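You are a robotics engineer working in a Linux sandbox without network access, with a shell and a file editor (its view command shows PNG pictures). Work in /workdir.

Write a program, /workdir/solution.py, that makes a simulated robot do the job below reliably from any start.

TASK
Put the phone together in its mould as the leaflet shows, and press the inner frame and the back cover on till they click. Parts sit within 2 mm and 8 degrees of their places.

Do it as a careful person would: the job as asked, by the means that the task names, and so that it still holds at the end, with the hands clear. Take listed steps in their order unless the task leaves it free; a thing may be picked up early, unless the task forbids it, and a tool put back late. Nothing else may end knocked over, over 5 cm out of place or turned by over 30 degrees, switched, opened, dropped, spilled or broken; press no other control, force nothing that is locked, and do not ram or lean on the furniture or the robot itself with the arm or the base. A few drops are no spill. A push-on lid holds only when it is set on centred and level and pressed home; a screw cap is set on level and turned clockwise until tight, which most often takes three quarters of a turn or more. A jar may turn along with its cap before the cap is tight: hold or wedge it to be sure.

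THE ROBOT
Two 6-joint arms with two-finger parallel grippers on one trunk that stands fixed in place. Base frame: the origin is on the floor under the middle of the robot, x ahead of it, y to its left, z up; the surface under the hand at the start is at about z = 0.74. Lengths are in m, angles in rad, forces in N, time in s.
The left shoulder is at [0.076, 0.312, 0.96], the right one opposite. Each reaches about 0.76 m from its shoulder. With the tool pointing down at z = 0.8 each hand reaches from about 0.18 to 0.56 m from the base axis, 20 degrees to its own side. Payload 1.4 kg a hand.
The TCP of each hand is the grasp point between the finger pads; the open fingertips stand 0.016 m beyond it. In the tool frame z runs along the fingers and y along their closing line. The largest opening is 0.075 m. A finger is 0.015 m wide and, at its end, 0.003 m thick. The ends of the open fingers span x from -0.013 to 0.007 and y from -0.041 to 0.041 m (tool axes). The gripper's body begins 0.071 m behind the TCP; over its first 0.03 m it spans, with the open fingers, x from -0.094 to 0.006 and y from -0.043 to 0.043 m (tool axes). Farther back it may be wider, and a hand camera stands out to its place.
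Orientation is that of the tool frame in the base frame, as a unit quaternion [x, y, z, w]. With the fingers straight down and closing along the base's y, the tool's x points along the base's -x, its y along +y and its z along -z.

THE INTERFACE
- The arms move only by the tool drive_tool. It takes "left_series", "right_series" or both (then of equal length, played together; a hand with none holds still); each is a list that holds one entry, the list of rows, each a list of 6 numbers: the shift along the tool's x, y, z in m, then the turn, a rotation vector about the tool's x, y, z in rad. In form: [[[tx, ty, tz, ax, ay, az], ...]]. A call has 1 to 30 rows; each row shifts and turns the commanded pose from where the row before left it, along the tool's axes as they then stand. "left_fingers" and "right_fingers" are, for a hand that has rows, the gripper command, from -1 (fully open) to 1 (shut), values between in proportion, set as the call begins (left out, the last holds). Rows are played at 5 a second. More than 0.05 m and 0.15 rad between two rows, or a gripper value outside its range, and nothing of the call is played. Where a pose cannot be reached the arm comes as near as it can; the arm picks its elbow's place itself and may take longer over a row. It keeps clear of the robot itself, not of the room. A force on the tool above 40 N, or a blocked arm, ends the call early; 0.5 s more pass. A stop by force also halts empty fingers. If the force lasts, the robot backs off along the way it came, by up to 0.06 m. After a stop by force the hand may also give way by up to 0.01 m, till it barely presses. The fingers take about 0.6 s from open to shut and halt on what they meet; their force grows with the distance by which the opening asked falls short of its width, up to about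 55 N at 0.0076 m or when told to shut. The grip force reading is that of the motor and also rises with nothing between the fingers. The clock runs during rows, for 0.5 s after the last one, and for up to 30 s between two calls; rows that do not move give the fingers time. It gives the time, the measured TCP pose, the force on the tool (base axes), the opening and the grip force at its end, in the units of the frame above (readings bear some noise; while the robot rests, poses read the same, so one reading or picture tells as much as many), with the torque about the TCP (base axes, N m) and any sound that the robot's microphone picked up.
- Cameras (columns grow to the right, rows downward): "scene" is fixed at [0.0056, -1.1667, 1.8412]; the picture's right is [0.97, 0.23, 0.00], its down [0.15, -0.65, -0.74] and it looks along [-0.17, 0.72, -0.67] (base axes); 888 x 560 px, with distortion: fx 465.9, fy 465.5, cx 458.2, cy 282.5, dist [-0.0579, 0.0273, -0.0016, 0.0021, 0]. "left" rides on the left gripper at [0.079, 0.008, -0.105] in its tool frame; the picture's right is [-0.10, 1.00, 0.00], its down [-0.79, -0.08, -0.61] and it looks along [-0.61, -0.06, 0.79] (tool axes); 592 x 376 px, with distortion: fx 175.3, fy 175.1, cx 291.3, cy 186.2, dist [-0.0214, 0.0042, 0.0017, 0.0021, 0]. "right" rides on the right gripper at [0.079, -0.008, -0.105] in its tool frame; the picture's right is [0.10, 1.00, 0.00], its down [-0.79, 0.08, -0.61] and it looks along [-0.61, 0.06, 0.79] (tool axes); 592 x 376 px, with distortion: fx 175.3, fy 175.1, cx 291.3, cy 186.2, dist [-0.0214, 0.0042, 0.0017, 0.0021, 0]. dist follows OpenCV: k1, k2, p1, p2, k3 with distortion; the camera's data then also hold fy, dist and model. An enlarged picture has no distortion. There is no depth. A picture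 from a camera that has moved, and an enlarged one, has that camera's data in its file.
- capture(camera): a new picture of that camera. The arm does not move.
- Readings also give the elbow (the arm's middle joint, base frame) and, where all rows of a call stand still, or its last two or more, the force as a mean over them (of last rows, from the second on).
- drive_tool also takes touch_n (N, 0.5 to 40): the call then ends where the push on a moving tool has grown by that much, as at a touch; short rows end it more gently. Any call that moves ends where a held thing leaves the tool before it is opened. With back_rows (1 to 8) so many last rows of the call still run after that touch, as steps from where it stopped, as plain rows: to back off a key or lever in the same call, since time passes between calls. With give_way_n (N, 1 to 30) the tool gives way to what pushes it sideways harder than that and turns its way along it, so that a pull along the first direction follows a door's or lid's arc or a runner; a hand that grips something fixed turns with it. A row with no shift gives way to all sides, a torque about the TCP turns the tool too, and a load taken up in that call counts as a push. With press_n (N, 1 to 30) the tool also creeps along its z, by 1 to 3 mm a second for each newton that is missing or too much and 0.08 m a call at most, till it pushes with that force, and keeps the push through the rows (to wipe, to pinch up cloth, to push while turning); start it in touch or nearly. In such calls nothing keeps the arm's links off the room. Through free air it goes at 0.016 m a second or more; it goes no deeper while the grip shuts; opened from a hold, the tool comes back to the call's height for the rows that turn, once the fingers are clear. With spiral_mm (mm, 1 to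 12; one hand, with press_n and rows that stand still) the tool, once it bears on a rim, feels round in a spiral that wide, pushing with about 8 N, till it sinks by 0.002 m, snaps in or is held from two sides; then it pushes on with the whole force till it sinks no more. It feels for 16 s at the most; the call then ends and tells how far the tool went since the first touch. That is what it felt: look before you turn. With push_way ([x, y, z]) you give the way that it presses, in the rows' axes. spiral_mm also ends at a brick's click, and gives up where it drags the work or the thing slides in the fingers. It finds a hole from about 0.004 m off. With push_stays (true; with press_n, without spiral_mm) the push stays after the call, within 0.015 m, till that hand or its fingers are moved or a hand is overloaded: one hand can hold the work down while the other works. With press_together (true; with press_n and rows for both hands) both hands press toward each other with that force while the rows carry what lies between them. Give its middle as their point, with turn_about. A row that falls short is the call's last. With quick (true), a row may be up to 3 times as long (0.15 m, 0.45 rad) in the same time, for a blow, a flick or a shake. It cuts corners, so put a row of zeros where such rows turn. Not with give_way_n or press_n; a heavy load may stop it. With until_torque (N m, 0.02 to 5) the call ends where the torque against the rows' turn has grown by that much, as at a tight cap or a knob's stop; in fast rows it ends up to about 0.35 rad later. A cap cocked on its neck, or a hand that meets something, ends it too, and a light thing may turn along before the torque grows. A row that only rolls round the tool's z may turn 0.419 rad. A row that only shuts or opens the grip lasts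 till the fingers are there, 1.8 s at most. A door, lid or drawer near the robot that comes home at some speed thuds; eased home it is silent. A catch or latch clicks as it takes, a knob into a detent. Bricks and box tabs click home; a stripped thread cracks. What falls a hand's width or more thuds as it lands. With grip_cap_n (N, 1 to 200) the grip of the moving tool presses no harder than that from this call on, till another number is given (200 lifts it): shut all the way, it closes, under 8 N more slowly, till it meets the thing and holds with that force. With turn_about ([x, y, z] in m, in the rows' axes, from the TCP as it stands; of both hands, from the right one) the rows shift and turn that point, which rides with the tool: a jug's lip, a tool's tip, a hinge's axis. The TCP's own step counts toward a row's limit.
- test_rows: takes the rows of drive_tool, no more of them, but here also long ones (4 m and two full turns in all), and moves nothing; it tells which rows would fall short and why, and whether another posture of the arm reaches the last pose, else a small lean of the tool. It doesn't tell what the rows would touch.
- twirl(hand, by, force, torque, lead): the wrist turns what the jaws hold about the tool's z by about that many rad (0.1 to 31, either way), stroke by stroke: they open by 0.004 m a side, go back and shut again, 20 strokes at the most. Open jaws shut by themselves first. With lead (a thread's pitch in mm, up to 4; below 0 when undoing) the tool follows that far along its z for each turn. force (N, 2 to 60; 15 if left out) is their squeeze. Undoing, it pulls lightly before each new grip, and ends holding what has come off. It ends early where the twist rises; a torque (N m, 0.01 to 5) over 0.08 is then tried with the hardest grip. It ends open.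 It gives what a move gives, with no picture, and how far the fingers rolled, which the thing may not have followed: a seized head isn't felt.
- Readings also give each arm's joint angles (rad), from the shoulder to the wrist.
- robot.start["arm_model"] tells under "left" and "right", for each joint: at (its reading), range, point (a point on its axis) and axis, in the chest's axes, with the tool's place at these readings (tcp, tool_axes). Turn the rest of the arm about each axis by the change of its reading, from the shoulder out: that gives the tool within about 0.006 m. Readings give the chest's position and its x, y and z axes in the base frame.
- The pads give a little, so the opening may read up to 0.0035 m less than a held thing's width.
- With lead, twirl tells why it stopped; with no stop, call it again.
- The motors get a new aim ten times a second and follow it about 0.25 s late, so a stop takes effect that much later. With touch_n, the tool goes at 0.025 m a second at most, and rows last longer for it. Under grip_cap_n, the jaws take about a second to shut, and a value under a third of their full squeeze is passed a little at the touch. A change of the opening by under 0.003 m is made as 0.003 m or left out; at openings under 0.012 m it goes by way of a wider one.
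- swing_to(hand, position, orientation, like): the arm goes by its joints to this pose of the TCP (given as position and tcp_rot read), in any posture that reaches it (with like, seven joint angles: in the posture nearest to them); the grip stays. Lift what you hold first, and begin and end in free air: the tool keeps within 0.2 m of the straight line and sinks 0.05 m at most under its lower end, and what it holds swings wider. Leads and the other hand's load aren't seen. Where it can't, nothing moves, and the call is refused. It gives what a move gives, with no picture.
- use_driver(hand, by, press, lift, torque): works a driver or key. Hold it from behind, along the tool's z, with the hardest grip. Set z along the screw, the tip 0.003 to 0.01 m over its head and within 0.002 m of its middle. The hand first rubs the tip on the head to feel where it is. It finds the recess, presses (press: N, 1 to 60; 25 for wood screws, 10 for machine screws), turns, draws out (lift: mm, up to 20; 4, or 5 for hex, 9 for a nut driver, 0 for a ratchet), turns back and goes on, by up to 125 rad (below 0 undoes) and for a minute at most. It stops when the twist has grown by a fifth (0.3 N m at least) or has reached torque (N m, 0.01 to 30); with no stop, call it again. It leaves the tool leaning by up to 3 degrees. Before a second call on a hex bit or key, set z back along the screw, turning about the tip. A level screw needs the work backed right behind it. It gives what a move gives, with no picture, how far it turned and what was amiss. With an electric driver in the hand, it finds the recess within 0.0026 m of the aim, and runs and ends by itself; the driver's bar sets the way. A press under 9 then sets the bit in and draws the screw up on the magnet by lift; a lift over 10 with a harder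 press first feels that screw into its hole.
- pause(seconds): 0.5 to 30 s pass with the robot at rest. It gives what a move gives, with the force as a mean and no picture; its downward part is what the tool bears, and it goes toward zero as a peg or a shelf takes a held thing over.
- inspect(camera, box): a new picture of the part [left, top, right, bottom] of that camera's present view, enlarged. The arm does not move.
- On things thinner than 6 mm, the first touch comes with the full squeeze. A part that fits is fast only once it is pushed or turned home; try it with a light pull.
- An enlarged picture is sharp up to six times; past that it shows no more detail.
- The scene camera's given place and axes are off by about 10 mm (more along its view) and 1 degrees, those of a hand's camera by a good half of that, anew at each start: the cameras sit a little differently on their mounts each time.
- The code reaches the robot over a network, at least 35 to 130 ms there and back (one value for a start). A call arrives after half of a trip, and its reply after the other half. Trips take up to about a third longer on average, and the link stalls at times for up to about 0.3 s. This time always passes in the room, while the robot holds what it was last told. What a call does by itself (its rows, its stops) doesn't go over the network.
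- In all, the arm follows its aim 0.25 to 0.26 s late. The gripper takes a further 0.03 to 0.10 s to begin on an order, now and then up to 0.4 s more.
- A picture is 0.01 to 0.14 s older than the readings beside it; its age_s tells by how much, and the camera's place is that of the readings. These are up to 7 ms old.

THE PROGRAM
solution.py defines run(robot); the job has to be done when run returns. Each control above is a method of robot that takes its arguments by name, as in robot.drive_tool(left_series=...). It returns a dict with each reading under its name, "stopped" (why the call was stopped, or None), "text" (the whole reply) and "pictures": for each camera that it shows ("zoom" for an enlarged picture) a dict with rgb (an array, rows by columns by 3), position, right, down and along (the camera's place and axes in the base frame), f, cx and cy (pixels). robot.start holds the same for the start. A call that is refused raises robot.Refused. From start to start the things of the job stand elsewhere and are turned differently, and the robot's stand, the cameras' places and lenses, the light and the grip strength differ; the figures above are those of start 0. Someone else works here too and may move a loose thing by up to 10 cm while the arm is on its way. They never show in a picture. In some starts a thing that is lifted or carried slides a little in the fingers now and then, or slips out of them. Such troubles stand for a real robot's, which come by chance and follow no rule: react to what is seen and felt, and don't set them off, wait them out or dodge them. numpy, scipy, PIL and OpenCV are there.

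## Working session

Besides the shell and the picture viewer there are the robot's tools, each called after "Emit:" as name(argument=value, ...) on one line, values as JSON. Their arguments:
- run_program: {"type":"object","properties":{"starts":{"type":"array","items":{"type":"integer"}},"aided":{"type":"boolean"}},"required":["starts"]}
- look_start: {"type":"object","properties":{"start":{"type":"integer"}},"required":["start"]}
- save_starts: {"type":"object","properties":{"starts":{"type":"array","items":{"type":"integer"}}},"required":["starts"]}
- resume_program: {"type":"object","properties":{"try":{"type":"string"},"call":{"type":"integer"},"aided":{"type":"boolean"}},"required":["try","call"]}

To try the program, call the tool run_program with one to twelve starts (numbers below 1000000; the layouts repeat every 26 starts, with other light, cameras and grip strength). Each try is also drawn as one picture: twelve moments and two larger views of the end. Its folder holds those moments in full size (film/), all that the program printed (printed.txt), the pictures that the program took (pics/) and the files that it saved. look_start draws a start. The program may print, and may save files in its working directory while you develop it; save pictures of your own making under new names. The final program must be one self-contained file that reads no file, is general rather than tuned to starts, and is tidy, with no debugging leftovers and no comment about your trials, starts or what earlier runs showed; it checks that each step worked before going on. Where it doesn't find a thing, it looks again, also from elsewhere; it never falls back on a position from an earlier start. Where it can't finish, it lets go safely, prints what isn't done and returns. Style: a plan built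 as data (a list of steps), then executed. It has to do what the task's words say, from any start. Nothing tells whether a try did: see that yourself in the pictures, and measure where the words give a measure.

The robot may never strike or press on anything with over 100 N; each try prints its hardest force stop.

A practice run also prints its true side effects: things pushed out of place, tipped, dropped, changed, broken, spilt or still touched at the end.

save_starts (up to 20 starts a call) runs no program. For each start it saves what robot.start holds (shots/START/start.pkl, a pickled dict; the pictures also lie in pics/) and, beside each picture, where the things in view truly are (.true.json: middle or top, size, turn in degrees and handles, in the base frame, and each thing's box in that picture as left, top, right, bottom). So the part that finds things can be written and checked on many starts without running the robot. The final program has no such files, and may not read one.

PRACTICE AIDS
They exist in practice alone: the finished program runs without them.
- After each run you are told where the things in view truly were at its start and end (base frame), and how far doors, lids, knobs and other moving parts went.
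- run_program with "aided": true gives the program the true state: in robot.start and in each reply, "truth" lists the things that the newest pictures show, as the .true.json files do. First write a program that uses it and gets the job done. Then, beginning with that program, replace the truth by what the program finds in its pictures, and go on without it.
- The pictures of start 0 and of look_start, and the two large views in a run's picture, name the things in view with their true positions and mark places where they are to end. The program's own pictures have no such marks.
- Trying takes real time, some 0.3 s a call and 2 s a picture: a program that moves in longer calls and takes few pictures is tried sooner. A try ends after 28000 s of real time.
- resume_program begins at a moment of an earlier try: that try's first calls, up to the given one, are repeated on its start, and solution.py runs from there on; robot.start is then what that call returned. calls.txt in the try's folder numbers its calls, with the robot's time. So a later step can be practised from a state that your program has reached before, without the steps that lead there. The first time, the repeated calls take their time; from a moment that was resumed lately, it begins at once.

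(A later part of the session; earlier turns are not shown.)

```bash
cd /workdir && cat src/10_edges.py
```

```text
# ---------------------------------------------------------------- edge models

# How the colour changes on leaving a shape, as weights of red, green and blue.
# ANY takes any change, and STROKE is the middle of a thin white line.
DARK, BRIGHT, WARM, COOL, RED, GREEN, ANY, STROKE = range(8)
CUES = np.array([[1, 1, 1], [-1, -1, -1], [-1.8, 0, 1.5], [1.8, 0, -1.5], [-1.5, 1.5, 1], [1, -2, 1.5], [0, 0, 0],
                 [3, 2, 0]], np.float32) / 3


@dataclass
class Edges:
    """Samples along outlines. Each has three corners of its cross-section, of which the
    outermost as seen from the camera makes the edge."""
    corners: np.ndarray
    normals: np.ndarray
    tangents: np.ndarray
    cues: np.ndarray

    def __add__(self, other):
        return Edges(*(np.concatenate(pair) for pair in zip(vars(self).values(), vars(other).values())))

    def __getitem__(self, keep):
        return Edges(*(column[keep] for column in vars(self).values()))

    @property
    def radius(self):
        return np.linalg.norm(self.corners[:, 0, :2], axis=1).max()

    def thinned(self, count):
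        return self[np.unique(np.linspace(0, len(self.cues) - 1, count).astype(int))]

    def moved(self, T):
        return Edges(carry(T, self.corners), self.normals @ T[:3, :3].T, self.tangents @ T[:3, :3].T, self.cues)

    def seen_from(self, eye):
        outward = np.einsum("nkc,nc->nk", unit(self.corners - eye), self.normals)
        return self.corners[np.arange(len(outward)), outward.argmax(1)]


def edges(points, normals, section, cue):
    """section: (outward offset, height) of the corners of the outline's cross-section."""
    section = np.array((list(section) * 3)[:3], float)
    normals = np.c_[normals, np.zeros(len(normals))]
    corners = np.c_[points, np.zeros(len(points))][:, None] + normals[:, None] * section[None, :, :1]
    corners[..., 2] = section[:, 1]
    return Edges(corners, normals, np.cross(normals, (0, 0, 1)), np.full(len(points), cue))


def line(a, b, normal, section, cue, step=1.5):
    count = max(2, int(np.hypot(b[0] - a[0], b[1] - a[1]) / step) + 1)
    return edges(np.linspace(a, b, count), np.tile(normal, (count, 1)), section, cue)


def rect(x, y, w, h, section, cue, trim=0.8, step=1.5, sides="NSEW", hole=False):
    found = []
    for side in sides:
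        n = np.array({"N": (0, 1), "S": (0, -1), "E": (1, 0), "W": (-1, 0)}[side], float)
        middle = np.array([x, y]) + n * (w / 2, h / 2)
        half = np.abs(n[::-1]) * (w / 2 - trim, h / 2 - trim)
        found.append(line(middle - half, middle + half, -n if hole else n, section, cue, step))
    return join(found)


def patch(x0, x1, y0, y1, section, cue, trim=0.8, step=1.2, sides="NSEW"):
    return rect((x0 + x1) / 2, (y0 + y1) / 2, x1 - x0, y1 - y0, section, cue, trim, step, sides)


def disc(x, y, diameter, section, cue, count=20):
    a = np.arange(count) * 2 * np.pi / count
    normals = np.c_[np.cos(a), np.sin(a)]
    return edges((x, y) + normals * diameter / 2, normals, section, cue)


def ridge(a, b, normal, count):
    """A dark edge in space from a to b, without its very ends."""
    points = np.linspace(a, b, count + 2)[1:-1]
    tangent = unit(np.subtract(b, a))
    normal = unit(normal - tangent * (tangent @ normal))
    return Edges(np.stack([points] * 3, 1), np.tile(normal, (count, 1)), np.tile(tangent, (count, 1)),
                 np.full(count, DARK))


def join(items):
    items = list(items)
    return sum(items[1:], items[0])


def area(x0, x1, y0, y1, z, count=4):
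    return np.array([(x, y, z) for x in np.linspace(x0, x1, count) for y in np.linspace(y0, y1, count)])


def ring(w, h, z, count=5):
    points = area(-w / 2, w / 2, -h / 2, h / 2, z, count)
    return points[np.isclose(np.abs(points[:, :2]), (w / 2, h / 2)).any(1)]


def block(x, y, w, h, z0, z1):
    """A box as half-spaces: rows (n, d) with n . p + d <= 0 inside."""
    return np.array([[1, 0, 0, -x - w / 2], [-1, 0, 0, x - w / 2], [0, 1, 0, -y - h / 2],
                     [0, -1, 0, y - h / 2], [0, 0, 1, -z1], [0, 0, -1, z0]], float)


def hull(points):
    return np.unique(ConvexHull(points).equations.round(6), axis=0)


def placed(solids, T):
    back = inv(T)
    return [solid @ back for solid in solids]


def lift_over(points, blocks, beside, above):
    """How far the points have to rise to clear upright blocks by these margins."""
    blocks = np.array(blocks)
    outside = blocks[..., :3] @ points.T + blocks[..., 3:]
    return np.where(outside[:, :4].max(1) < beside, above - outside[:, 4], 0).max()


def hidden(points, eye, solids, margin=0.3):
    """Which points have one of the convex solids between them and the eye."""
    rays = eye - points
    blocked = np.zeros(len(points), bool)
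    for solid in solids:
        height = points @ solid[:, :3].T + solid[:, 3] - margin
        rate = rays @ solid[:, :3].T
        t = -height / np.where(np.abs(rate) < 1e-9, 1e-9, rate)
        enter = np.where(rate < 0, t, 0).max(1).clip(0)
        leave = np.where(rate >= 0, t, 1).min(1)
        blocked |= enter < leave
    return blocked


# ---------------------------------------------------------------- fitting models to pictures

def likeness(rgb, colour):
    """From 0 to 1, how well pixels go with a colour, allowing for shade and colour cast."""
    total, due = rgb.sum(-1) + 40, sum(colour) + 40
    tint = ((rgb + 13) / total[..., None] - (np.array(colour) + 13) / due) / 0.13
    return np.exp(-0.5 * ((tint ** 2).sum(-1) + (np.log(total / due) / 0.7) ** 2)).astype(np.float32)


class Picture:
    """A picture without distortion; points are given in the camera's frame."""

    def __init__(self, data):
        self.f, self.centre = data["f"], np.array([data["cx"], data["cy"]])
        self.rgb = np.asarray(data["rgb"], np.float32)
        self.size = np.array(self.rgb.shape[1::-1])

    def project(self, points):
        return self.centre + self.f * points[..., :2] / np.maximum(points[..., 2:], 1e-3)

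    def shows(self, points, border=0.0):
        uv = self.project(points)
        return (points[..., 2] > 20) & (uv >= border).all(-1) & (uv <= self.size - 1 - border).all(-1)

    def sample(self, uv, blur=0.0):
        rgb = cv2.GaussianBlur(self.rgb, (0, 0), blur) if blur else self.rgb
        flat_uv = uv.reshape(len(uv), -1, 2).astype(np.float32)
        colours = cv2.remap(rgb, flat_uv, None, cv2.INTER_LINEAR, borderMode=cv2.BORDER_REPLICATE)
        return colours.reshape(uv.shape[:-1] + (3,))


class Probe:
    """The colour steps across a model's edges in one picture, within reach (mm) of where they are due."""
    STEP = 0.5

    def __init__(self, picture, points, model, T, reach):
        seen = carry(T, points)
        uv = picture.project(seen)
        along = unit(picture.project(carry(T, points + 0.1 * model.tangents)) - uv)
        across = along[:, ::-1] * (1, -1)
        outward = picture.project(carry(T, points + 0.1 * model.normals)) - uv
        across *= np.sign((outward * across).sum(1, keepdims=True))
        self.scale, self.endwise = picture.f / seen[:, 2], np.abs(model.normals[:, 0]) > 0.7
        towards = (np.c_[across, -(across * seen[:, :2]).sum(1) / seen[:, 2]] * self.scale[:, None]) @ T[:3, :3]
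        # How far (px) each sample moves across its edge with a shift or turn of the model in its own frame.
        self.slopes = np.c_[towards, np.cross(points, towards)]
        self.reach = np.maximum(reach * self.scale, 1.5)
        count = int(np.ceil((min(self.reach.max(), 120) + 3) / self.STEP))
        self.offsets = np.arange(-count, count + 1) * self.STEP
        spots = uv[:, None] + self.offsets[:, None] * across[:, None]
        colours = sum(picture.sample(spots + k * along[:, None]) for k in (-2, -1, 0, 1, 2)) / 5
        change = gaussian_filter1d(colours, 1.3, axis=1, order=1, mode="nearest") / self.STEP
        self.rise = np.where(model.cues[:, None] == ANY, np.sqrt((change ** 2).mean(2)),
                             np.einsum("nkc,nc->nk", change, CUES[model.cues]))
        strokes = model.cues == STROKE
        self.rise[strokes] = -gaussian_filter1d(self.rise[strokes], 1.3, axis=1, order=1, mode="nearest") / self.STEP
        self.contrast = self.rise / (gaussian_filter1d(colours.mean(2), 4, axis=1, mode="nearest") + 15)
        self.contrast[((spots < 1) | (spots > picture.size - 2)).any(2)] = 0

    def matches(self):
        """For each sample the offset (px) of the best step, and whether there is a clear one."""
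        rows = np.arange(len(self.scale))
        peak = np.zeros_like(self.rise, bool)
        peak[:, 1:-1] = (self.rise[:, 1:-1] > self.rise[:, :-2]) & (self.rise[:, 1:-1] >= self.rise[:, 2:])
        away = np.abs(self.offsets) / self.reach[:, None]
        worth = np.where(peak & (away <= 1), np.minimum(self.contrast, 0.25) * (1 - 0.5 * away), 0)
        best = worth.argmax(1).clip(1, len(self.offsets) - 2)
        before, at, after = (self.rise[rows, best + k] for k in (-1, 0, 1))
        fine = np.clip((before - after) / np.minimum(2 * (before - 2 * at + after), -1e-6), -0.5, 0.5)
        return self.offsets[best] + fine * self.STEP, (worth[rows, best] > 0.02) & (at > 1.5)

    def support(self, moves):
        """For each of a cloud of small moves of the model (rows of twists), how well its samples then lie on steps."""
        shifts = moves @ self.slopes.T / self.STEP
        width = 2 * int(np.median(shifts.std(0)) / 5 + 1) + 1
        worth = np.minimum(self.contrast / 0.08, 1).clip(0).astype(np.float32)
        worth = cv2.blur(cv2.dilate(worth, np.ones((1, width), np.uint8)), (width, 1))
        worth -= worth.mean(1, keepdims=True)
        columns = np.rint(shifts + len(self.offsets) // 2).astype(int).clip(0, len(self.offsets) - 1)
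        return worth[np.arange(len(self.scale)), columns].sum(1)


@dataclass
class Fit:
    """A pose, the share and the count of edge samples that bear it out, and its covariance."""
    T: np.ndarray
    share: float = 0.0
    count: int = 0
    doubt: np.ndarray = None


def covariance(doubt):
    return np.diag(np.square(doubt)) if np.ndim(doubt) == 1 else doubt


def narrowing(reach, least=0.45):
    """The reaches for a fit that begins with this one."""
    return [*np.geomspace(max(reach, 0.8), least, int(np.log(max(reach, 0.8) / least) / 0.45) + 2), least]


@dataclass
class Sight:
    """Pictures from one place. T takes the frame in which models are posed to the camera's frame;
    solids, in the camera's frame, may hide them."""
    pictures: list
    T: np.ndarray
    solids: list

    @property
    def eye(self):
        return inv(self.T)[:3, 3]

    def probes(self, model, T, reach):
        T = self.T @ T
        points = model.seen_from(inv(T)[:3, 3])
        free = ~hidden(carry(T, points), np.zeros(3), self.solids)
        made = []
        for picture in sorted(self.pictures, key=lambda p: -p.f):
            inside = free & picture.shows(carry(T, points), 4)
            if inside.any():
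                made.append(Probe(picture, points[inside], model[inside], T, reach))
                free &= ~inside
        return made

    def search(self, model, T, doubt):
        """Tries poses within the doubt of T at random, and closes in on one in which many of the model's edges are met."""
        doubt, move = 1.5 * covariance(doubt), np.zeros(6)
        spread = np.sqrt(np.diag(doubt))
        found = self.probes(model.thinned(250), T, 3 * (spread[:3].max() + spread[3:].max() * model.radius))
        for count in (4000, 2000, 1200, 800, 800) if found else ():
            moves = DICE.multivariate_normal(move, doubt, count, check_valid="ignore")
            best = moves[np.argsort(sum(p.support(moves) for p in found))[-30:]]
            move, doubt = best[-8:].mean(0), 1.3 * np.cov(best.T)
        return T @ pose(move[:3], move[3:])

    def seek(self, model, T, doubt, reach, grain=0.1, shift=0.0):
        """The best of a few fits that begin with a search, which goes farther than the doubt by a shift in the model's plane."""
        wider = covariance(doubt) + covariance([shift, shift, 0, 0, 0, 0])
        return max((self.fit(model, self.search(model, T, wider), doubt, narrowing(reach), T, grain) for _ in range(5)),
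                   key=lambda found: found.count)

    def fit(self, model, T, doubt, reaches=(1.2, 0.7, 0.4), prior=None, grain=0.1):
        """Refines the pose T of a model. doubt: how far it may lie from the prior pose (T if none is given),
        along and about the model's axes. grain (mm): how little a single sample is to be trusted."""
        prior, doubt = T if prior is None else prior, covariance(doubt)
        stiffness = np.linalg.inv(doubt)
        for reach in reaches:
            found = self.probes(model, T, reach)
            if not found:
                return Fit(prior, doubt=doubt)
            offsets, clear = (np.concatenate(x) for x in zip(*(p.matches() for p in found)))
            slopes = np.concatenate([p.slopes for p in found])
            scale = np.concatenate([p.scale for p in found])
            noise = np.hypot(0.3, grain * scale)
            strayed, move = twist(inv(prior) @ T), np.zeros(6)
            for width in (reach, reach / 2, reach / 3, reach / 4, reach / 4):
                miss = (offsets - slopes @ move) / np.maximum(width * scale, 0.5)
                weights = clear / (1 + miss ** 2) ** 2 / noise ** 2 / 4
                normal = slopes.T @ (slopes * weights[:, None]) + stiffness
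                move = np.linalg.solve(normal, slopes.T @ (weights * offsets) - stiffness @ strayed)
            T = T @ pose(move[:3], move[3:])
        met = clear & (np.abs(offsets - slopes @ move) < np.maximum(0.2 * scale, 0.7))
        # A model that lies off along one of its axes still meets all its edges that run that way.
        endwise = np.concatenate([p.endwise for p in found])
        poorer = min((met[kind].sum() + 5) / (kind.sum() + 5) for kind in (endwise, ~endwise))
        return Fit(T, min(met.mean(), 1.25 * poorer), int(met.sum()), np.linalg.inv(normal))

    def top_view(self, middle, half, z, scale):
        """A square of the plane at height z as seen from above, and where in it something is seen."""
        steps = np.arange(-half, half + 1) / scale
        x, y = np.meshgrid(middle[0] + steps, middle[1] + steps)
        points = carry(self.T, np.dstack([x, y, np.full_like(x, z)]))
        view, seen = np.zeros(x.shape + (3,), np.float32), np.zeros(x.shape, bool)
        for picture in sorted(self.pictures, key=lambda p: p.f):
            inside = picture.shows(points, 1)
            if inside.any():
                blur = max(0.4 * picture.f / np.median(points[inside, 2]) / scale, 0.3)
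                view[inside] = picture.sample(picture.project(points), blur)[inside]
                seen |= inside
        coarse = points[::4, ::4]
        blocked = hidden(coarse.reshape(-1, 3), np.zeros(3), self.solids, 1.5).reshape(coarse.shape[:2])
        seen &= ~np.kron(blocked, np.ones((4, 4), bool))[:len(x), :len(x)]
        return view, cv2.erode(seen.astype(np.uint8), np.ones((5, 5), np.uint8))

    def locate(self, model, paint, middle, reach, z, yaws, scale):
        """The few level poses at height z, within reach of middle, in which a model's edges and its paint (pairs of
        a colour and points) are best met, the best first. scale (px/mm) sets how nearly they have to be met."""
        model, eye = model.thinned(70), self.eye
        level = z + model.corners[..., 2].mean()
        inner, margin = int(reach * scale), int((model.radius + 8) * scale) + 1
        view, seen = self.top_view(middle, inner + margin, level, scale)
        size = 2 * inner + 1
        light = cv2.GaussianBlur(view.mean(2), (0, 0), 2.5) + 15
        slope = [cv2.Sobel(view, -1, *d) * (seen / light / 8)[..., None] for d in ((1, 0), (0, 1))]
        painted = [likeness(view, colour) * seen / len(points) / len(paint) for colour, points in paint]

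        @functools.lru_cache(None)
        def steps(cue, way):
            c, s = np.cos(way * np.pi / 12), np.sin(way * np.pi / 12)
            across, along = c * slope[0] + s * slope[1], c * slope[1] - s * slope[0]
            if cue == ANY:
                step = np.sqrt((across ** 2).mean(2)) - np.sqrt((along ** 2).mean(2))
            else:
                step = across @ CUES[cue] - np.abs(along @ CUES[cue])
            met = cv2.dilate((step / (step.clip(0) + 0.04)).clip(0).astype(np.float32), np.ones((2, 2), np.uint8))
            return (met - 0.5 * cv2.blur(met, (13, 13))) / len(model.cues)

        def window(layer, point):
            ray = point - eye
            spot = (eye + ray * (level - eye[2]) / ray[2])[:2] - middle
            u, v = np.rint(spot * scale + margin + 0.25).astype(int).clip(0, 2 * margin)
            return layer[v:v + size, u:u + size]

        scores = []
        for yaw in yaws:
            T = flat(*middle, z, yaw)
            posed = model.moved(T)
            ways = np.rint(np.arctan2(posed.normals[:, 1], posed.normals[:, 0]) * 12 / np.pi).astype(int) % 24
            scores.append(sum(window(steps(*kind), p) for p, *kind in zip(posed.seen_from(eye), posed.cues, ways))
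                          + sum(window(layer, p) for layer, (_, ps) in zip(painted, paint) for p in carry(T, ps)))
        best, turns, found = np.max(scores, 0).astype(np.float32) / 2, np.argmax(scores, 0), []
        for _ in range(3):
            _, top, _, (u, v) = cv2.minMaxLoc(best)
            found.append(Fit(flat(*(middle + (np.array([u, v]) - inner) / scale), z, yaws[turns[v, u]]), top))
            cv2.circle(best, (u, v), int(model.radius * scale / 2) + 2, 0, -1)
        return found
```

```bash
cd /workdir && cat src/20_models.py src/30_kin.py
```

```text
# ---------------------------------------------------------------- the phone

TABLE, MAT, PEDESTAL, FLOOR, RIB_TOP, RIM_TOP, GUIDE_TOP = -13.0, -10.0, -3.2, 2.0, 3.8, 4.5, 10.0
PLAY = 0.3
BLUE, METAL, BLACK = (15, 75, 170), (150, 158, 172), (36, 38, 44)
CORNERS = list(itertools.product((-1, 1), repeat=2))


@dataclass(eq=False)
class Part:
    """A part's frame has its origin in the middle of its underside."""
    name: str
    size: tuple
    place: tuple
    paint: list
    marks: Edges           # the edges that show against any ground
    outline: Edges = None  # those that its pocket hides
    symmetry: int = 1      # how many of its turns look alike; 0 for all
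    ribs: str = ""         # the sides on which its pocket's rib stands free
    holds: list = None     # what it can be taken by, the best first: x, y, length, width, the fingertips' height, top
    bulk: tuple = None     # where it has its full height: x, y, length, width
    top: tuple = None      # a point on which it can be pushed
    proud: float = 0.0     # how far it stands above its place till it is pressed on
    hover: float = 2.2     # how far above its place it is let go, if the fingers have room

    def __post_init__(self):
        self.holds = self.holds or [(0, 0, *self.size[:2], 0.7, self.size[2])]
        self.top = self.top or (0, 0, self.size[2])
        self.edges = self.marks + self.outline if self.outline else self.marks
        self.seat, self.solid = flat(*self.place), block(*(self.bulk or (0, 0, *self.size[:2])), 0, self.size[2])

    def box(self, margin=0.0):
        w, h = np.array(self.size[:2]) / 2 + margin
        return np.r_[area(-w, w, -h, h, 0, 2), area(-w, w, -h, h, self.size[2], 2)]


def logic_board():
    shields = [patch(-2.9, 13, *span, [(0, 3.5)], ANY) for span in ((4.6, 16.4), (-17.4, 1.4))]
    plugs = [patch(-13.5, -11.75, *span, [(0, 2.55)], WARM, 0.5, sides="NSE") for span in ((7.5, 14.65), (-4.55, 2.65))]
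    return Part("logic board", (30, 39, 3.5), (45, -11, FLOOR),
                [((45, 95, 65), area(-13, -5, -18, 18, 1)), (METAL, area(-1, 11, -15, 14, 3))],
                join(shields + plugs), rect(0, 0, 30, 39, [(0, 0.5), (0, 1.3)], GREEN, 2),
                ribs="NE", holds=[(0, 0, 30, 39, 0.2, 1.3)], bulk=(5, -0.5, 16, 34), top=(3, -4, 3.5))


def charging_board():
    marks = (patch(-11.9, -0.75, 5.05, 10.95, [(0, 1.4), (0, 3.9)], DARK, step=0.7, sides="NSE")
             + patch(-12, -5.2, -11.9, -4.35, [(0, 1.4), (0, 3.9)], ANY, 1.5, 0.7, "NSE"))
    return Part("charging board", (24, 28, 4), (-59, 16.5, FLOOR),
                [((190, 140, 50), area(1, 10, -12, 12, 1)), (BLACK, area(-10, -2, 6.5, 9.5, 4, 2))],
                marks, rect(0, 0, 24, 28, [(0, 0.5), (0, 1.2)], WARM, 2, 1),
                ribs="S", holds=[(0, 0, 24, 28, 0.2, 1.3)], bulk=(-6.5, -0.6, 11, 23), top=(3, 0, 1.3))


def camera(name, width, height, can, lens, x, y, ribs):
    marks = (disc(0, 0, lens, [(0, can + 0.2), (0, height)], DARK, 32)
             + rect(0, 0, width - 0.2, width - 0.2, [(0, can)], ANY, step=width / 14))
    return Part(name, (width, width, height), (x, y, FLOOR),
                [(BLACK, ring(0.58 * lens, 0.58 * lens, height, 3)), (METAL, ring(0.78 * width, 0.78 * width, can, 2))],
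                marks, symmetry=4, ribs=ribs, holds=[(0, 0, width, width, can / 5 - 0.1, can)])


def sounder(name, size, plate, x, y):
    return Part(name, (*size, 4), (x, y, FLOOR),
                [(BLACK, ring(*np.add(size, plate) / 2, 4)), (METAL, ring(*np.multiply(plate, 0.6), 4, 3))],
                rect(0, 0, *plate, [(0, 4)], BRIGHT, 1.3, sum(plate) / 35),
                rect(0, 0, *size, [(0, 0.4), (0, 3.6)], DARK, 1.2, sum(size) / 30), symmetry=2, ribs="N")


def motor():
    return Part("motor", (10, 10, 4), (-59, -4.7, FLOOR), [((145, 35, 35), area(-2, 2, -2, 2, 4))],
                disc(0, 0, 7.6, [(0, 4)], RED, 32) + disc(0, 0, 10.05, [(0, 3.55)], ANY, 32), symmetry=0, ribs="EW")


def battery():
    marks = patch(-5.37, 25, -22.5, -13.44, [(0, 3.95)], BRIGHT) + rect(33, 9, 4, 36, [(0, 4)], WARM, 0, 1, "W")
    outline = (rect(-2, 0, 66, 55.6, [(0, 0.3), (0, 3.7)], DARK, 2, 2, "NSW")
               + rect(33, 0, 4, 56, [(0, 0), (0, 4)], WARM, 2, 2, "E"))
    return Part("battery", (70, 56, 4), (-8, 0, FLOOR),
                [(BLACK, area(-31, 27, -9, 24, 4)), ((190, 165, 50), area(33, 33, 0, 25, 4))], marks, outline)


def inner_frame():
    contacts = [rect(x, y, 3.25, 2.3, [(0, 4)], WARM, 0.5, 1) for x in (-68, -50, 67.5) for y in (-5.8, -25.8)]
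    outline = (rect(0, 0, 150, 68, [(0, 0.5), (0, 3.3)], DARK, 9, 3)
               + rect(-8.27, 0, 71.8, 64.9, [(0, 3), (0, 3.8)], DARK, 7, 3, "EW", True))
    return Part("inner frame", (150, 68, 4), (0, 0, 4.0),
                [((42, 48, 90), np.r_[area(-71, -48, 0, 28, 4), area(31, 70, 5, 9, 4)]),
                 ((105, 112, 150), area(38, 55, -21, -2, 4))],
                join(contacts) + patch(34.6, 58.7, -24.8, 1.2, [(0, 4)], BRIGHT), outline,
                holds=[(0, 0, 150, 68, 0.5, 4), (51.3, 0, 47.4, 20, 0.5, 4)], top=(35, 5, 4), proud=1.6, hover=4.2)


def back_cover():
    marks = (patch(34.67, 72.4, 9.68, 30.4, [(0, 1.5), (0, 3.4)], ANY, 4.5)
             + disc(45, 21, 9, [(0, 3.6)], BRIGHT) + disc(63.5, 21, 12.15, [(0, 3.6)], BRIGHT)
             + rect(0, 0, 150, 68, [(0, 0), (0, 1.5)], WARM, 9, 2.5))
    return Part("back cover", (150, 68, 1.5), (0, 0, 7.5),
                [((200, 105, 60), area(-68, 68, -28, 4, 1.5, 5)), (BLACK, area(53, 55, 12, 29, 3.4, 3))], marks,
                holds=[(0, 0, 150, 68, -1.2, 1.5), (53.5, 20, 37.7, 20.7, 2.1, 3.4)], proud=1.4)


INNER_PARTS = [
    logic_board(), charging_board(),
    camera("large camera", 15, 5.4, 3.85, 11.95, 63.5, 21, "SW"),
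    camera("small camera", 11, 5.05, 3.6, 8.3, 45, 21, "NSEW"),
    sounder("earpiece", (8.5, 15), (5.35, 10.55), 67.5, -21),
    camera("selfie camera", 8, 4.1, 2.9, 5.45, 67.5, -3.5, "NS"),
    motor(), sounder("loudspeaker", (24, 19), (15.05, 13.5), -59, -21.5), battery(),
]
FRAME, COVER = inner_frame(), back_cover()
PARTS = INNER_PARTS + [FRAME, COVER]
GUIDES = [solid for a, b in CORNERS for solid in (block(69 * a, 37.3 * b, 24.6, 6, 0, GUIDE_TOP),
                                                  block(78.3 * a, 28.8 * b, 6, 23, 0, GUIDE_TOP))]
WALLS = ([block(0, 0, 184, 102, MAT, 0), block(0, 0, 150, 68, 0, RIB_TOP)]
         + [block(0, 33 * side, 150, 2, 0, RIM_TOP) for side in (-1, 1)]
         + [block(74 * side, 0, 2, 68, 0, RIM_TOP) for side in (-1, 1)])
GROUND = [block(0, 0, 480, 270, TABLE, MAT), block(0, 0, 4000, 4000, TABLE - 20, TABLE)]


def guide_edges():
    wall, found = [(0, 0), (0, GUIDE_TOP)], []
    for a, b in CORNERS:
        found += [line((58 * a, 40.3 * b), (79 * a, 40.3 * b), (0, b), wall, DARK, 2),
                  line((81.3 * a, 18.5 * b), (81.3 * a, 38 * b), (a, 0), wall, DARK, 2),
                  line((56.7 * a, 37.3 * b), (56.7 * a, 39.5 * b), (-a, 0), wall, DARK, 1),
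                  line((78.3 * a, 17.4 * b), (80.5 * a, 17.4 * b), (0, -b), wall, DARK, 1)]
    return join(found)


def chassis_edges():
    found = [rect(-8, 16 * side, 60, 9, [(0, FLOOR + 0.05)], BRIGHT, step=2) for side in (-1, 1)]
    found.append(rect(0, 0, 150, 68, [(0, 0), (0, RIM_TOP - 0.8), (-0.7, RIM_TOP - 0.1)], DARK, trim=20, step=2.5))
    for part in INNER_PARTS:
        box = (*part.place[:2], part.size[0] + 2 * PLAY, part.size[1] + 2 * PLAY)
        step = 1.2 + part.size[0] / 40
        found.append(rect(*box, [(0, FLOOR), (0, FLOOR + 1.3), (-0.6, RIB_TOP)], DARK, 1.2, step, hole=True))
        if part.ribs:
            found.append(rect(*box, [(1, FLOOR), (1, RIB_TOP)], DARK, 0.5, step, part.ribs))
    return join(found)


PLATE = rect(0, 0, 184, 102, [(-0.87, -0.2), (-0.1, -0.97)], WARM, trim=8, step=2.5)
MOULD, CHASSIS = PLATE + guide_edges(), chassis_edges()
PLATE_PAINT = [(METAL, ring(172, 92, 0)), (BLUE, ring(205, 122, MAT))]
MAT_EDGE = rect(0, 0, 479.8, 269.7, [(0, -11.9), (0, -10.7)], COOL, trim=10, step=3)
RULER = edges(np.c_[np.linspace(-220, 220, 89), np.full(89, -126)], np.tile((1, 0), (89, 1)), [(0, MAT - 0.1)], STROKE)
MAT_PAINT = [(BLUE, ring(440, 230, MAT, 7)), (BLUE, ring(360, 160, MAT))]


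# ---------------------------------------------------------------- the hand, in the tool's frame

TIP, FRONT, WIDEST = 16.0, 5.05, 75.0
DOWN = pose(turn=(0, np.pi, 0))
# Cross-sections of a finger: z, the x of its back, its thickness.
FINGER = np.array([(TIP, -6.52, 2.69), (-11.7, -29.7, 7.53), (-30, -45, 14.95), (-71, -80, 32)])


def finger_corners(opening, side, section):
    z, back, thickness = FINGER[section]
    pad = opening / 2 + 0.13
    return np.array([(x, side * y, z) for x in (FRONT, back) for y in (pad, pad + thickness)])


def finger_edges(opening):
    found = []
    for side in (-1, 1):
        tip, knee, root = (finger_corners(opening, side, k) for k in range(3))
        outward = np.array([0.0, side, 0])
        found += [ridge(tip[1], knee[1], outward, 20), ridge(knee[1], root[1], outward, 20),
                  ridge(tip[0], tip[1], np.array([0.5, 0, 1]), 6),
                  ridge(tip[0], tip[2], -outward, 10), ridge(tip[2], knee[2], -outward, 20)]
    return join(found)


def finger_points(closed, opened):
    """Points of the space that the fingers' ends sweep between two openings."""
    points = []
    for z in TIP - np.array([0, 1.5, 3, 5, 8, 12, 20]):
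        back, thickness = (np.interp(-z, -FINGER[:, 0], FINGER[:, k]) for k in (1, 2))
        points.append(area(back, FRONT, closed / 2, opened / 2 + thickness, z, 5))
    return np.concatenate(points + [p * (1, -1, 1) for p in points])


def hand_solids(opening):
    fingers = [hull(np.r_[finger_corners(opening, side, k), finger_corners(opening, side, k + 1)])
               for side in (-1, 1) for k in range(3)]
    return fingers + [block(-44, 0, 100, 90, -200, -71)]


def camera_mount(side):
    s = 1 if side == "right" else -1
    return from_axes([[0.0967 * s, 0.9953, 0], [-0.7871, 0.0768 * s, -0.6121], [-0.6092, 0.0588 * s, 0.7908]],
                     (79, -7.4 * s, -104.75))


# ---------------------------------------------------------------- kinematics

class Chain:
    """The six joints of an arm, as its readings describe them."""
    JOINTS = [0, 1, 3, 4, 5, 6]

    def __init__(self, start, side):
        model = start["arm_model"][side]
        chest = pose(1000 * np.array(start["chest position"]))
        self.zero = np.array(model["at"])[self.JOINTS]
        self.low, self.high = np.array(model["range"])[self.JOINTS].T
        self.points = carry(chest, 1000 * np.array(model["point"])[self.JOINTS])
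        self.axes = unit(np.array(model["axis"])[self.JOINTS])
        self.tool = chest @ from_axes(model["tool_axes"], 1000 * np.array(model["tcp"]))

    def links(self, q):
        T, frames = np.eye(4), []
        for point, axis, angle in zip(self.points, self.axes, q - self.zero):
            step = pose(turn=axis * angle)
            step[:3, 3] = point - step[:3, :3] @ point
            T = T @ step
            frames.append(T)
        return np.array(frames)

    def forward(self, q):
        return self.links(q)[-1] @ self.tool

    def with_slopes(self, q):
        """The tool's pose, and its shift and turn (base axes) for each joint."""
        frames = self.links(q)
        T = frames[-1] @ self.tool
        axes = np.einsum("nij,nj->ni", frames[:, :3, :3], self.axes)
        points = np.einsum("nij,nj->ni", frames[:, :3, :3], self.points) + frames[:, :3, 3]
        return T, np.r_[np.cross(axes, T[:3, 3] - points).T, axes.T]

    def guess(self, T):
        """A posture with the elbow up from which to solve for T."""
        out = T[:2, 3] - self.points[0, :2]
        bearing, way = np.arctan2(out[1], out[0]), np.sign(self.axes[0, 2])
        return np.array([bearing * way, 0.9, 1.2, 1.0, np.pi / 2, wrap(bearing - yaw_of(T) - np.pi) * way])

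    def solve(self, goal, q=None):
        """Joint angles for a tool pose, or None if it is out of reach."""
        q = self.guess(goal) if q is None else np.array(q, float)
        weights = np.array([1, 1, 1, 200, 200, 200])
        for _ in range(25):
            T, slopes = self.with_slopes(q)
            turn = cv2.Rodrigues(goal[:3, :3] @ T[:3, :3].T)[0].ravel()
            miss = np.r_[goal[:3, 3] - T[:3, 3], turn] * weights
            if np.abs(miss).max() < 0.005:
                return q
            slopes = slopes * weights[:, None]
            step = np.linalg.solve(slopes.T @ slopes + np.eye(6), slopes.T @ miss)
            q = q + step / max(1, np.abs(step).max() / 0.4)
        return None

    def room(self, q):
        """How far (rad) a posture is from the joints' ends and from a stretched elbow."""
        return -1.0 if q is None else min((q - self.low).min(), (self.high - q).min(), q[2] - 0.3)


class Errors:
    """The way in which an arm's true pose in the work frame differs from its readings: the joints' offsets,
    their sag under the arm's weight, the camera's skew about the fingertips, and the work frame's place."""
    OFFSET, SAG, SKEW, WORK = slice(0, 6), slice(6, 12), slice(12, 14), slice(14, 18)
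    DOUBT = np.r_[[1.2 * DEG] * 5, 4 * DEG, [0.8 * DEG] * 6, [0.5 * DEG] * 2, 20, 20, 3, 5 * DEG]

    def __init__(self, chain, work):
        self.chain, self.work, self.last = chain, work, None
        self.x = np.zeros(len(self.DOUBT))

    def frame(self, x=None):
        return self.work @ flat(*(self.x if x is None else x)[self.WORK])

    def offsets(self, q, x):
        return x[self.OFFSET] + x[self.SAG] * self.chain.with_slopes(q)[1][2] / 400

    def skew(self, x):
        return about(np.eye(4), (0, 0, TIP), (*x[self.SKEW], 0))

    def tool(self, q, x=None):
        x = self.x if x is None else x
        return inv(self.frame(x)) @ self.chain.forward(q + self.offsets(q, x)) @ self.skew(x)

    def posture(self, T):
        """The joint readings at which the tool truly has the pose T, or None."""
        true = self.chain.solve(self.frame() @ T @ inv(self.skew(self.x)))
        if true is None:
            return None
        return true - self.offsets(true - self.offsets(true, self.x), self.x)

    def drift(self, q):
        """How far the errors may have changed on the way since the last sighting."""
        way = np.zeros(6) if self.last is None else np.abs(q - self.last)
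        self.last = q
        return np.r_[0.04 * DEG + 0.25 * DEG * np.sqrt(way + 0.3 * way.max()), np.zeros(len(self.x) - 6)]


class Belief:
    """One Kalman filter for the errors of the arms and the poses of the things on the bench."""

    def __init__(self):
        self.P, self.slots, self.poses = np.zeros((0, 0)), {}, {}

    def reset(self, member, doubt):
        if member not in self.slots:
            self.slots[member] = slice(len(self.P), len(self.P) + len(doubt))
            self.P = np.pad(self.P, (0, len(doubt)))
        self.P[self.slots[member]] = self.P[:, self.slots[member]] = 0
        self.blur(member, doubt)

    def blur(self, member, doubt):
        self.P[self.slots[member], self.slots[member]] += covariance(doubt)

    def put(self, thing, T, doubt):
        self.poses[thing] = T
        self.reset(thing, doubt)

    def expect(self, arm, thing):
        """The covariance of a thing's pose as seen from an arm's tool."""
        def seen(x):
            return inv(arm.errors.tool(arm.q, x)) @ self.poses[thing]
        x = arm.errors.x
        back, self.H = inv(seen(x)), np.zeros((6, len(self.P)))
        self.H[:, self.slots[arm]] = np.array([twist(back @ seen(x + e)) for e in 1e-5 * np.eye(len(x))]).T / 1e-5
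        self.H[:, self.slots[thing]] = np.eye(6)
        return self.H @ self.P @ self.H.T

    def learn(self, arm, thing, seen, doubt):
        """Takes in the thing's pose as seen from the tool, and the doubt to which the expected one has shrunk."""
        before = self.H @ self.P @ self.H.T
        gain = self.P @ self.H.T @ np.linalg.inv(before)
        for _ in range(3):
            change = gain @ twist(inv(self.poses[thing]) @ arm.tool @ seen)
            for member, slot in self.slots.items():
                if member in self.poses:
                    self.poses[member] = self.poses[member] @ pose(*change[slot].reshape(2, 3))
                else:
                    member.errors.x = member.errors.x + change[slot]
        self.P = self.P - gain @ (before - doubt) @ gain.T
        self.P = (self.P + self.P.T) / 2
```

```bash
cd /workdir && cat src/90_dev.py dev/build.py; cat dev/k2.py
```

```text
import pickle, time, traceback, copy, base64, zlib
np.set_printoptions(precision=2, suppress=True, linewidth=220)
D6 = np.array([1, 1, 1, 1 / DEG, 1 / DEG, 1 / DEG])
LOG, LOOKS, CALLS, FITS, BENCH, PENDING = [], [], [0], [None], [None], []


def show(w):
    if isinstance(w, (float, np.floating)):
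        return "%.2f" % w
    if isinstance(w, np.ndarray) and w.shape == (6,):
        return "[" + " ".join("%.2f" % v for v in w * D6) + "]"
    if isinstance(w, (list, tuple)):
        return "(" + " ".join(show(v) for v in w) + ")"
    if isinstance(w, Part):
        return w.name
    return str(w)


def note(*words):
    LOG.append(" ".join(show(w) for w in words))
    with open("log.txt", "a") as f:
        f.write(LOG[-1] + "\n")


def around(cls, name):
    def deco(f):
        if hasattr(cls, name):
            inner = getattr(cls, name)
            setattr(cls, name, functools.wraps(inner)(lambda self, *a, **k: f(lambda: inner(self, *a, **k), self, *a, **k)))
    return deco


@around(Sight, "fit")
def _(call, self, model, *a, **k):
    found = call()
    FITS[0] = (model, found, self.T.copy())
    return found


@around(Sight, "seek")
def _(call, self, model, *a, **k):
    found = call()
    FITS[0] = (model, found, self.T.copy())
    return found


@around(Bench, "__init__")
def _(call, self, robot):
    BENCH[0] = self
    call()


@around(Bench, "sight")
def _(call, self, *a):
    sight, arm = call(), self.active
    LOOKS.append(dict(T=sight.T.copy(), solids=sight.solids, pictures=[
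        dict(f=p.f, cx=p.centre[0], cy=p.centre[1], png=cv2.imencode(".jpg", p.rgb.astype(np.uint8), [cv2.IMWRITE_JPEG_QUALITY, 96, cv2.IMWRITE_JPEG_SAMPLING_FACTOR, cv2.IMWRITE_JPEG_SAMPLING_FACTOR_444])[1]) for p in sight.pictures],
        mount=arm.mount, side=arm.side, opening=arm.opening, q=arm.q, held=self.held and self.held.name, in_hand=self.in_hand,
        fits=[], fitted=[p.name for p in self.fitted], loose={p.name: self.poses[p] for p in self.loose}, call=CALLS[0]))
    return sight


def keep_fit(name, ok=True):
    if FITS[0] and LOOKS:
        model, found, eye = FITS[0]
        LOOKS[-1]["fits"].append(dict(name=name, ok=ok, model={k: v.astype(np.float32) if v.dtype == float else v for k, v in vars(model).items()} if name not in ("mat", "mould") else None,
                                      found=vars(found), eye=eye))


@around(Bench, "observe")
def _(call, self, sight, thing, model, *a, **k):
    FITS[0] = None
    ok = call()
    if FITS[0]:
        f = FITS[0][1]
        target = isinstance(thing, Part) and len(a) == 4
        if target or not isinstance(thing, Part):
            keep_fit(show(thing), ok)
            name = show(thing)[:3]
            if thing == "mat":
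                name = "rul" if (model.cues == STROKE).all() else "mat" if (model.cues == COOL).all() else "all"
            elif thing == "mould" and not (model.cues == WARM).any():
                name = "cha"
            PENDING.append("%s%s %.2f/%d" % ("" if ok else "!", name, f.share, f.count) + (" " + show(twist(self.poses[thing] if ok else f.T)) if target else ""))
        else:
            PENDING.append("+" if ok else "-")
    return ok


@around(Bench, "look")
def _(call, self, *a, **k):
    arm = self.active
    before, mould = arm.tip, self.poses.get("mould")
    PENDING.clear()
    try:
        return call()
    finally:
        moved = np.linalg.norm((self.mould - mould)[:2, 3]) if mould is not None else 0
        if LOOKS:
            LOOKS[-1].update(tool=arm.tool, mould=self.poses.get("mould"))
        note(f"  L{len(LOOKS) - 1}{arm.side[0]} t{NOW[0]:.0f} c{CALLS[0]} tip", arm.tip.round(1), "d", (arm.tip - before).round(1), " ".join(PENDING).replace("+ ", "+").replace("- ", "-"), "MOULD MOVED %.1f" % moved if moved > .4 else "")


@around(Bench, "acquire")
def _(call, self, arm):
    call()
    note("acquire", arm.side, twist(inv(camera_mount(arm.side)) @ arm.mount), twist(arm.errors.frame()), "c", CALLS[0])


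@around(Bench, "spot_mould")
def _(call, self, *a):
    call()
    note("MOULD", self.mould_known, twist(self.mould) if self.mould_known else "")


@around(Bench, "candidates")
def _(call, self, part, *a):
    found = call()
    note("cand", part, [(f.share, *f.T[:3, 3], yaw_of(f.T) / DEG) for f in found[:3]])
    return found


@around(Hands, "choose_grip")
def _(call, self, part):
    t = time.process_time()
    grip = call()
    lean = twist(inv(grip.spot) @ grip.tool @ DOWN) * D6
    elbows = [grip.arm.errors.posture(T @ grip.tool)[2] for T in (self.lying(part), self.seat(part))]
    note("PICK", part, grip.arm.side, "spot", twist(grip.spot), "roll/pitch", lean[3:5].round(0), "elbows", elbows, "cost", grip.cost, "cpu", time.process_time() - t, "c", CALLS[0])
    self.dev_grip = (part, grip)
    return grip


@around(Arm, "grip")
def _(call, self):
    b = BENCH[0]
    part, grip = b.dev_grip
    miss = twist(inv(b.lying(part) @ grip.spot) @ self.tool @ inv(grip.tool) @ grip.spot)
    call()
    note("  CLOSED at", miss, "opening", self.opening, "of", grip.width)


@around(Hands, "let_go")
def _(call, self, spare):
    note("  RELEASE", self.held, twist(inv(self.seat(self.held)) @ self.active.tool @ self.in_hand), "spare", spare, "c", CALLS[0])
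    call()


HOPS = []


@around(Arm, "hop")
def _(call, self, T):
    call()
    tips = pose((0, 0, TIP))
    HOPS.append((CALLS[0], self.side, self.q, self.posture(T), self.bias, (self.tool @ tips - T @ tips)[:3, 3]))


@around(Hands, "home_in")
def _(call, self, *a):
    n = len(HOPS)
    try:
        call()
    finally:
        e = np.array([h[-1] for h in HOPS[n:]]).reshape(-1, 3)
        note("  HOPS", len(e), "first", e[:1].round(1).ravel(), "rms", np.sqrt((e[1:] ** 2).mean(0)).round(1) if len(e) > 1 else "", "bias", str((self.active.bias / DEG).round(1)))


@around(Arm, "push")
def _(call, self, *a):
    c = CALLS[0]
    call()
    note("  PUSH clicks", self.clicks, "calls", CALLS[0] - c, "tip", self.tip.round(1))


@around(Arm, "take_aim")
def _(call, self):
    note("  AIM", self.side, "c", CALLS[0])
    call()


@around(Hands, "view_of_held")
def _(call, self, sight):
    f = call()
    keep_fit("held")
    note("     held %.2f/%d" % (f.share, f.count), self.active.opening, twist(f.T), "to seat", twist(inv(self.seat(self.held)) @ self.active.tool @ self.in_hand))
    return f


@around(Hands, "see_held")
def _(call, self):
    before = self.in_hand
    call()
    if self.in_hand is not before:
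        note("  SLID", twist(inv(before) @ self.in_hand))


@around(Hands, "pick")
def _(call, self, part):
    call()
    grip = self.grip
    note("  IN HAND", twist(inv(grip.spot) @ inv(self.in_hand) @ inv(grip.tool) @ grip.spot))


@around(Hands, "offset")
def _(call, self, part):
    T = call()
    sd = np.sqrt(np.diag(self.belief.P[self.belief.slots[part], self.belief.slots[part]]))
    note("  OFFSET", part, twist(T), "sd z", sd[2], "c", CALLS[0])
    return T


@around(Hands, "coax")
def _(call, self, part, offset):
    note("  COAX", part)
    call()


@around(Hands, "lay")
def _(call, self, part):
    save_state(self, part.name)
    return call()


@around(Hands, "press")
def _(call, self, part, opening):
    save_state(self, "press " + part.name)
    return call()


@around(Hands, "check")
def _(call, self, *parts):
    save_state(self, "check")
    return call()


for step in PLAN:
    step.action = getattr(Hands, step.action.__name__)
NOW = [0]


def trouble_init(self, text):
    Exception.__init__(self, text)
    note("TROUBLE", text, "c", CALLS[0])


Trouble.__init__ = trouble_init


class Counting:
    def __init__(self, robot):
        self.robot, self.start, self.Refused = robot, robot.start, robot.Refused

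    def __getattr__(self, name):
        def call(**arguments):
            CALLS[0] += 1
            reply = getattr(self.robot, name)(**arguments)
            NOW[0] = reply.get("time_s", NOW[0])
            if reply.get("heard"):
                note("  HEARD", reply["heard"], "c", CALLS[0])
            return reply
        return call


def all_parts():
    return {p.name: p for p in INNER_PARTS + [FRAME, COVER]}


class Saver(pickle.Pickler):
    def persistent_id(self, x):
        if isinstance(x, Counting):
            return "robot"
        if isinstance(x, Part):
            return "part:" + x.name
        if isinstance(x, type) and globals().get(x.__name__) is x and x.__module__ == Part.__module__:
            return "class:" + x.__name__


def save_state(bench, tag=""):
    for arm in bench.arms:
        arm.lens = dict(arm.lens, rgb=np.zeros(arm.lens["rgb"].shape[:2] + (0,), np.uint8))
    with open(f"state_{CALLS[0]}.pkl", "wb") as f:
        Saver(f, 2).dump(bench)
    note("STATE", tag, CALLS[0])


def load_state(robot, data, calls):
    import io

    class Loader(pickle.Unpickler):
        def persistent_load(self, x):
            return robot if x == "robot" else all_parts()[x[5:]] if x.startswith("part:") else globals()[x[6:]]
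    CALLS[0] = calls
    BENCH[0] = Loader(io.BytesIO(zlib.decompress(base64.b64decode(data)))).load()
    return BENCH[0]


STATE, plain_run, EXPERIMENT = None, run, None


def run(robot):
    robot = Counting(robot)
    try:
        if STATE:
            EXPERIMENT(load_state(robot, *STATE))
        else:
            plain_run(robot)
    except Exception:
        note(traceback.format_exc())
    finally:
        note("END calls", CALLS[0], "cpu", time.process_time())
        pickle.dump(LOOKS, open("looks.pkl", "wb"))
        pickle.dump(HOPS, open("hops.pkl", "wb"))
        print("\n".join(l[-200:] for l in LOG if l.startswith("Traceback")))
"""build.py [exp.py] [run call] : builds solution.py for development"""
import sys,glob,base64,zlib
a=sys.argv[1:]
s=''.join(open(f).read() for f in sorted(glob.glob('/workdir/src/*.py')))
if a and a[0].endswith('.py'): s+='\n\n'+open(a.pop(0)).read()
if a:
    d=open(glob.glob(f'/workdir/runs/{a[0]}*/state_{a[1]}.pkl')[0],'rb').read()
    s+=f'\nSTATE = ({base64.b64encode(zlib.compress(d))!r}, {a[1]})\n'
open('/workdir/solution.py','w').write(s)
compile(s,'solution.py','exec')
print(len(s))
"""offline test of the bearings on stored looks with disturbed beliefs"""
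from v import *
import io,copy
class Fake:
    def __init__(s,st): s.start=st
    def swing_to(s,**k): return s.start
rng=np.random.default_rng(0)
SD=float(sys.argv[1]) if len(sys.argv)>1 else .4
P=dict(zip([p.name for p in INNER_PARTS+[FRAME,COVER]],[(150,-55,3),(-140,-55,-4),(140,5,6),(200,5,-2),(205,-80,-4),(205,-40,3),(-140,5,0),(-200,-55,6),(0,108,3),(-148,105,0),(148,105,0)]))
bad=0;n=0
for run in ('020_start5','020_start3','020_start9','020_start18'):
    L=load(run);s=int(run.split('start')[1]);st=pickle.load(open(f'shots/{s}/start.pkl','rb'))
    Bench.find_mats=lambda self:[np.eye(4)]
    seen=set();gone=set()
    for k,l in enumerate(L):
        if l['held']: gone.add(l['held'])
        if 'tool' not in l or not l['fits'] or l['fits'][0]['name']!='mat' or l['mould'] is None or l['held']: continue
        tip=carry(l['tool'],(0,0,TIP));key=(l['side'],)+tuple((tip/(40,40,15)).round())
        if key in seen or tip[2]>100 or (s==9 and 87<=k<=91) or (s==18 and k in(38,44)): continue
        seen.add(key);out=[]
        for rep in range(4):
            b=Bench(Fake(st));arm=b.active=b.arms[l['side']=='left'];arm.q=l['q'];arm.mount=l['mount'];arm.opening=l['opening']
            arm.errors=Errors(arm.chain,arm.chain.forward(arm.q)@inv(l['tool']))
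            b.belief.reset(arm,np.r_[[SD*DEG]*6,np.zeros(6),[.1*DEG]*2,.1,.1,.1,0]);arm.errors.x[:6]=rng.normal(0,SD*DEG,6)*(rep>0)
            b.belief.put('mould',l['mould'],[.3,.3,0,0,0,.002]);b.mould_known=True
            for p in INNER_PARTS+[FRAME,COVER]:
                u,v,w=P[p.name]
                if p.name in l['fitted']: b.fitted.add(p)
                elif p.name not in gone: b.suppose(p,flat(u+rng.normal(0,.3),v-20+rng.normal(0,.3),PEDESTAL,w*DEG),.3,0,0,.005);b.loose.add(p)
            b.sight=lambda pts,d: Sight(pics(l),inv(arm.tool@arm.mount),b.blinds())
            rec=[];f0=Sight.fit
            def fit(self,*a,**kw):
                f=f0(self,*a,**kw);rec.append(f);return f
            Sight.fit=fit;t=time.time();before=arm.tip
            try: b.bearings_by_mat([],None);ok=''
            except Trouble: ok='!'
            Sight.fit=f0
            rec[0]=max(rec[:3],key=lambda f:f.count);out.append((ok,rec[0].share,rec[0].count,arm.tip-tip,np.linalg.norm(before-tip)))
        ref=out[0][3];n+=3;bad+=sum(np.abs(o[3]-ref).max()>1 for o in out[1:])
        if '-v' in sys.argv or any(o[0] or np.abs(o[3]-ref).max()>.6 for o in out): print(run[4:],k,tip.round(),ref.round(1),'%.2f/%d'%out[0][1:3],' | '.join('%s%.2f %.0f>%.1f'%(o[0],o[1],o[4],np.abs(o[3]-ref).max()) for o in out[1:]),'%.1fs'%(time.time()-t))
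print(bad,n)
```

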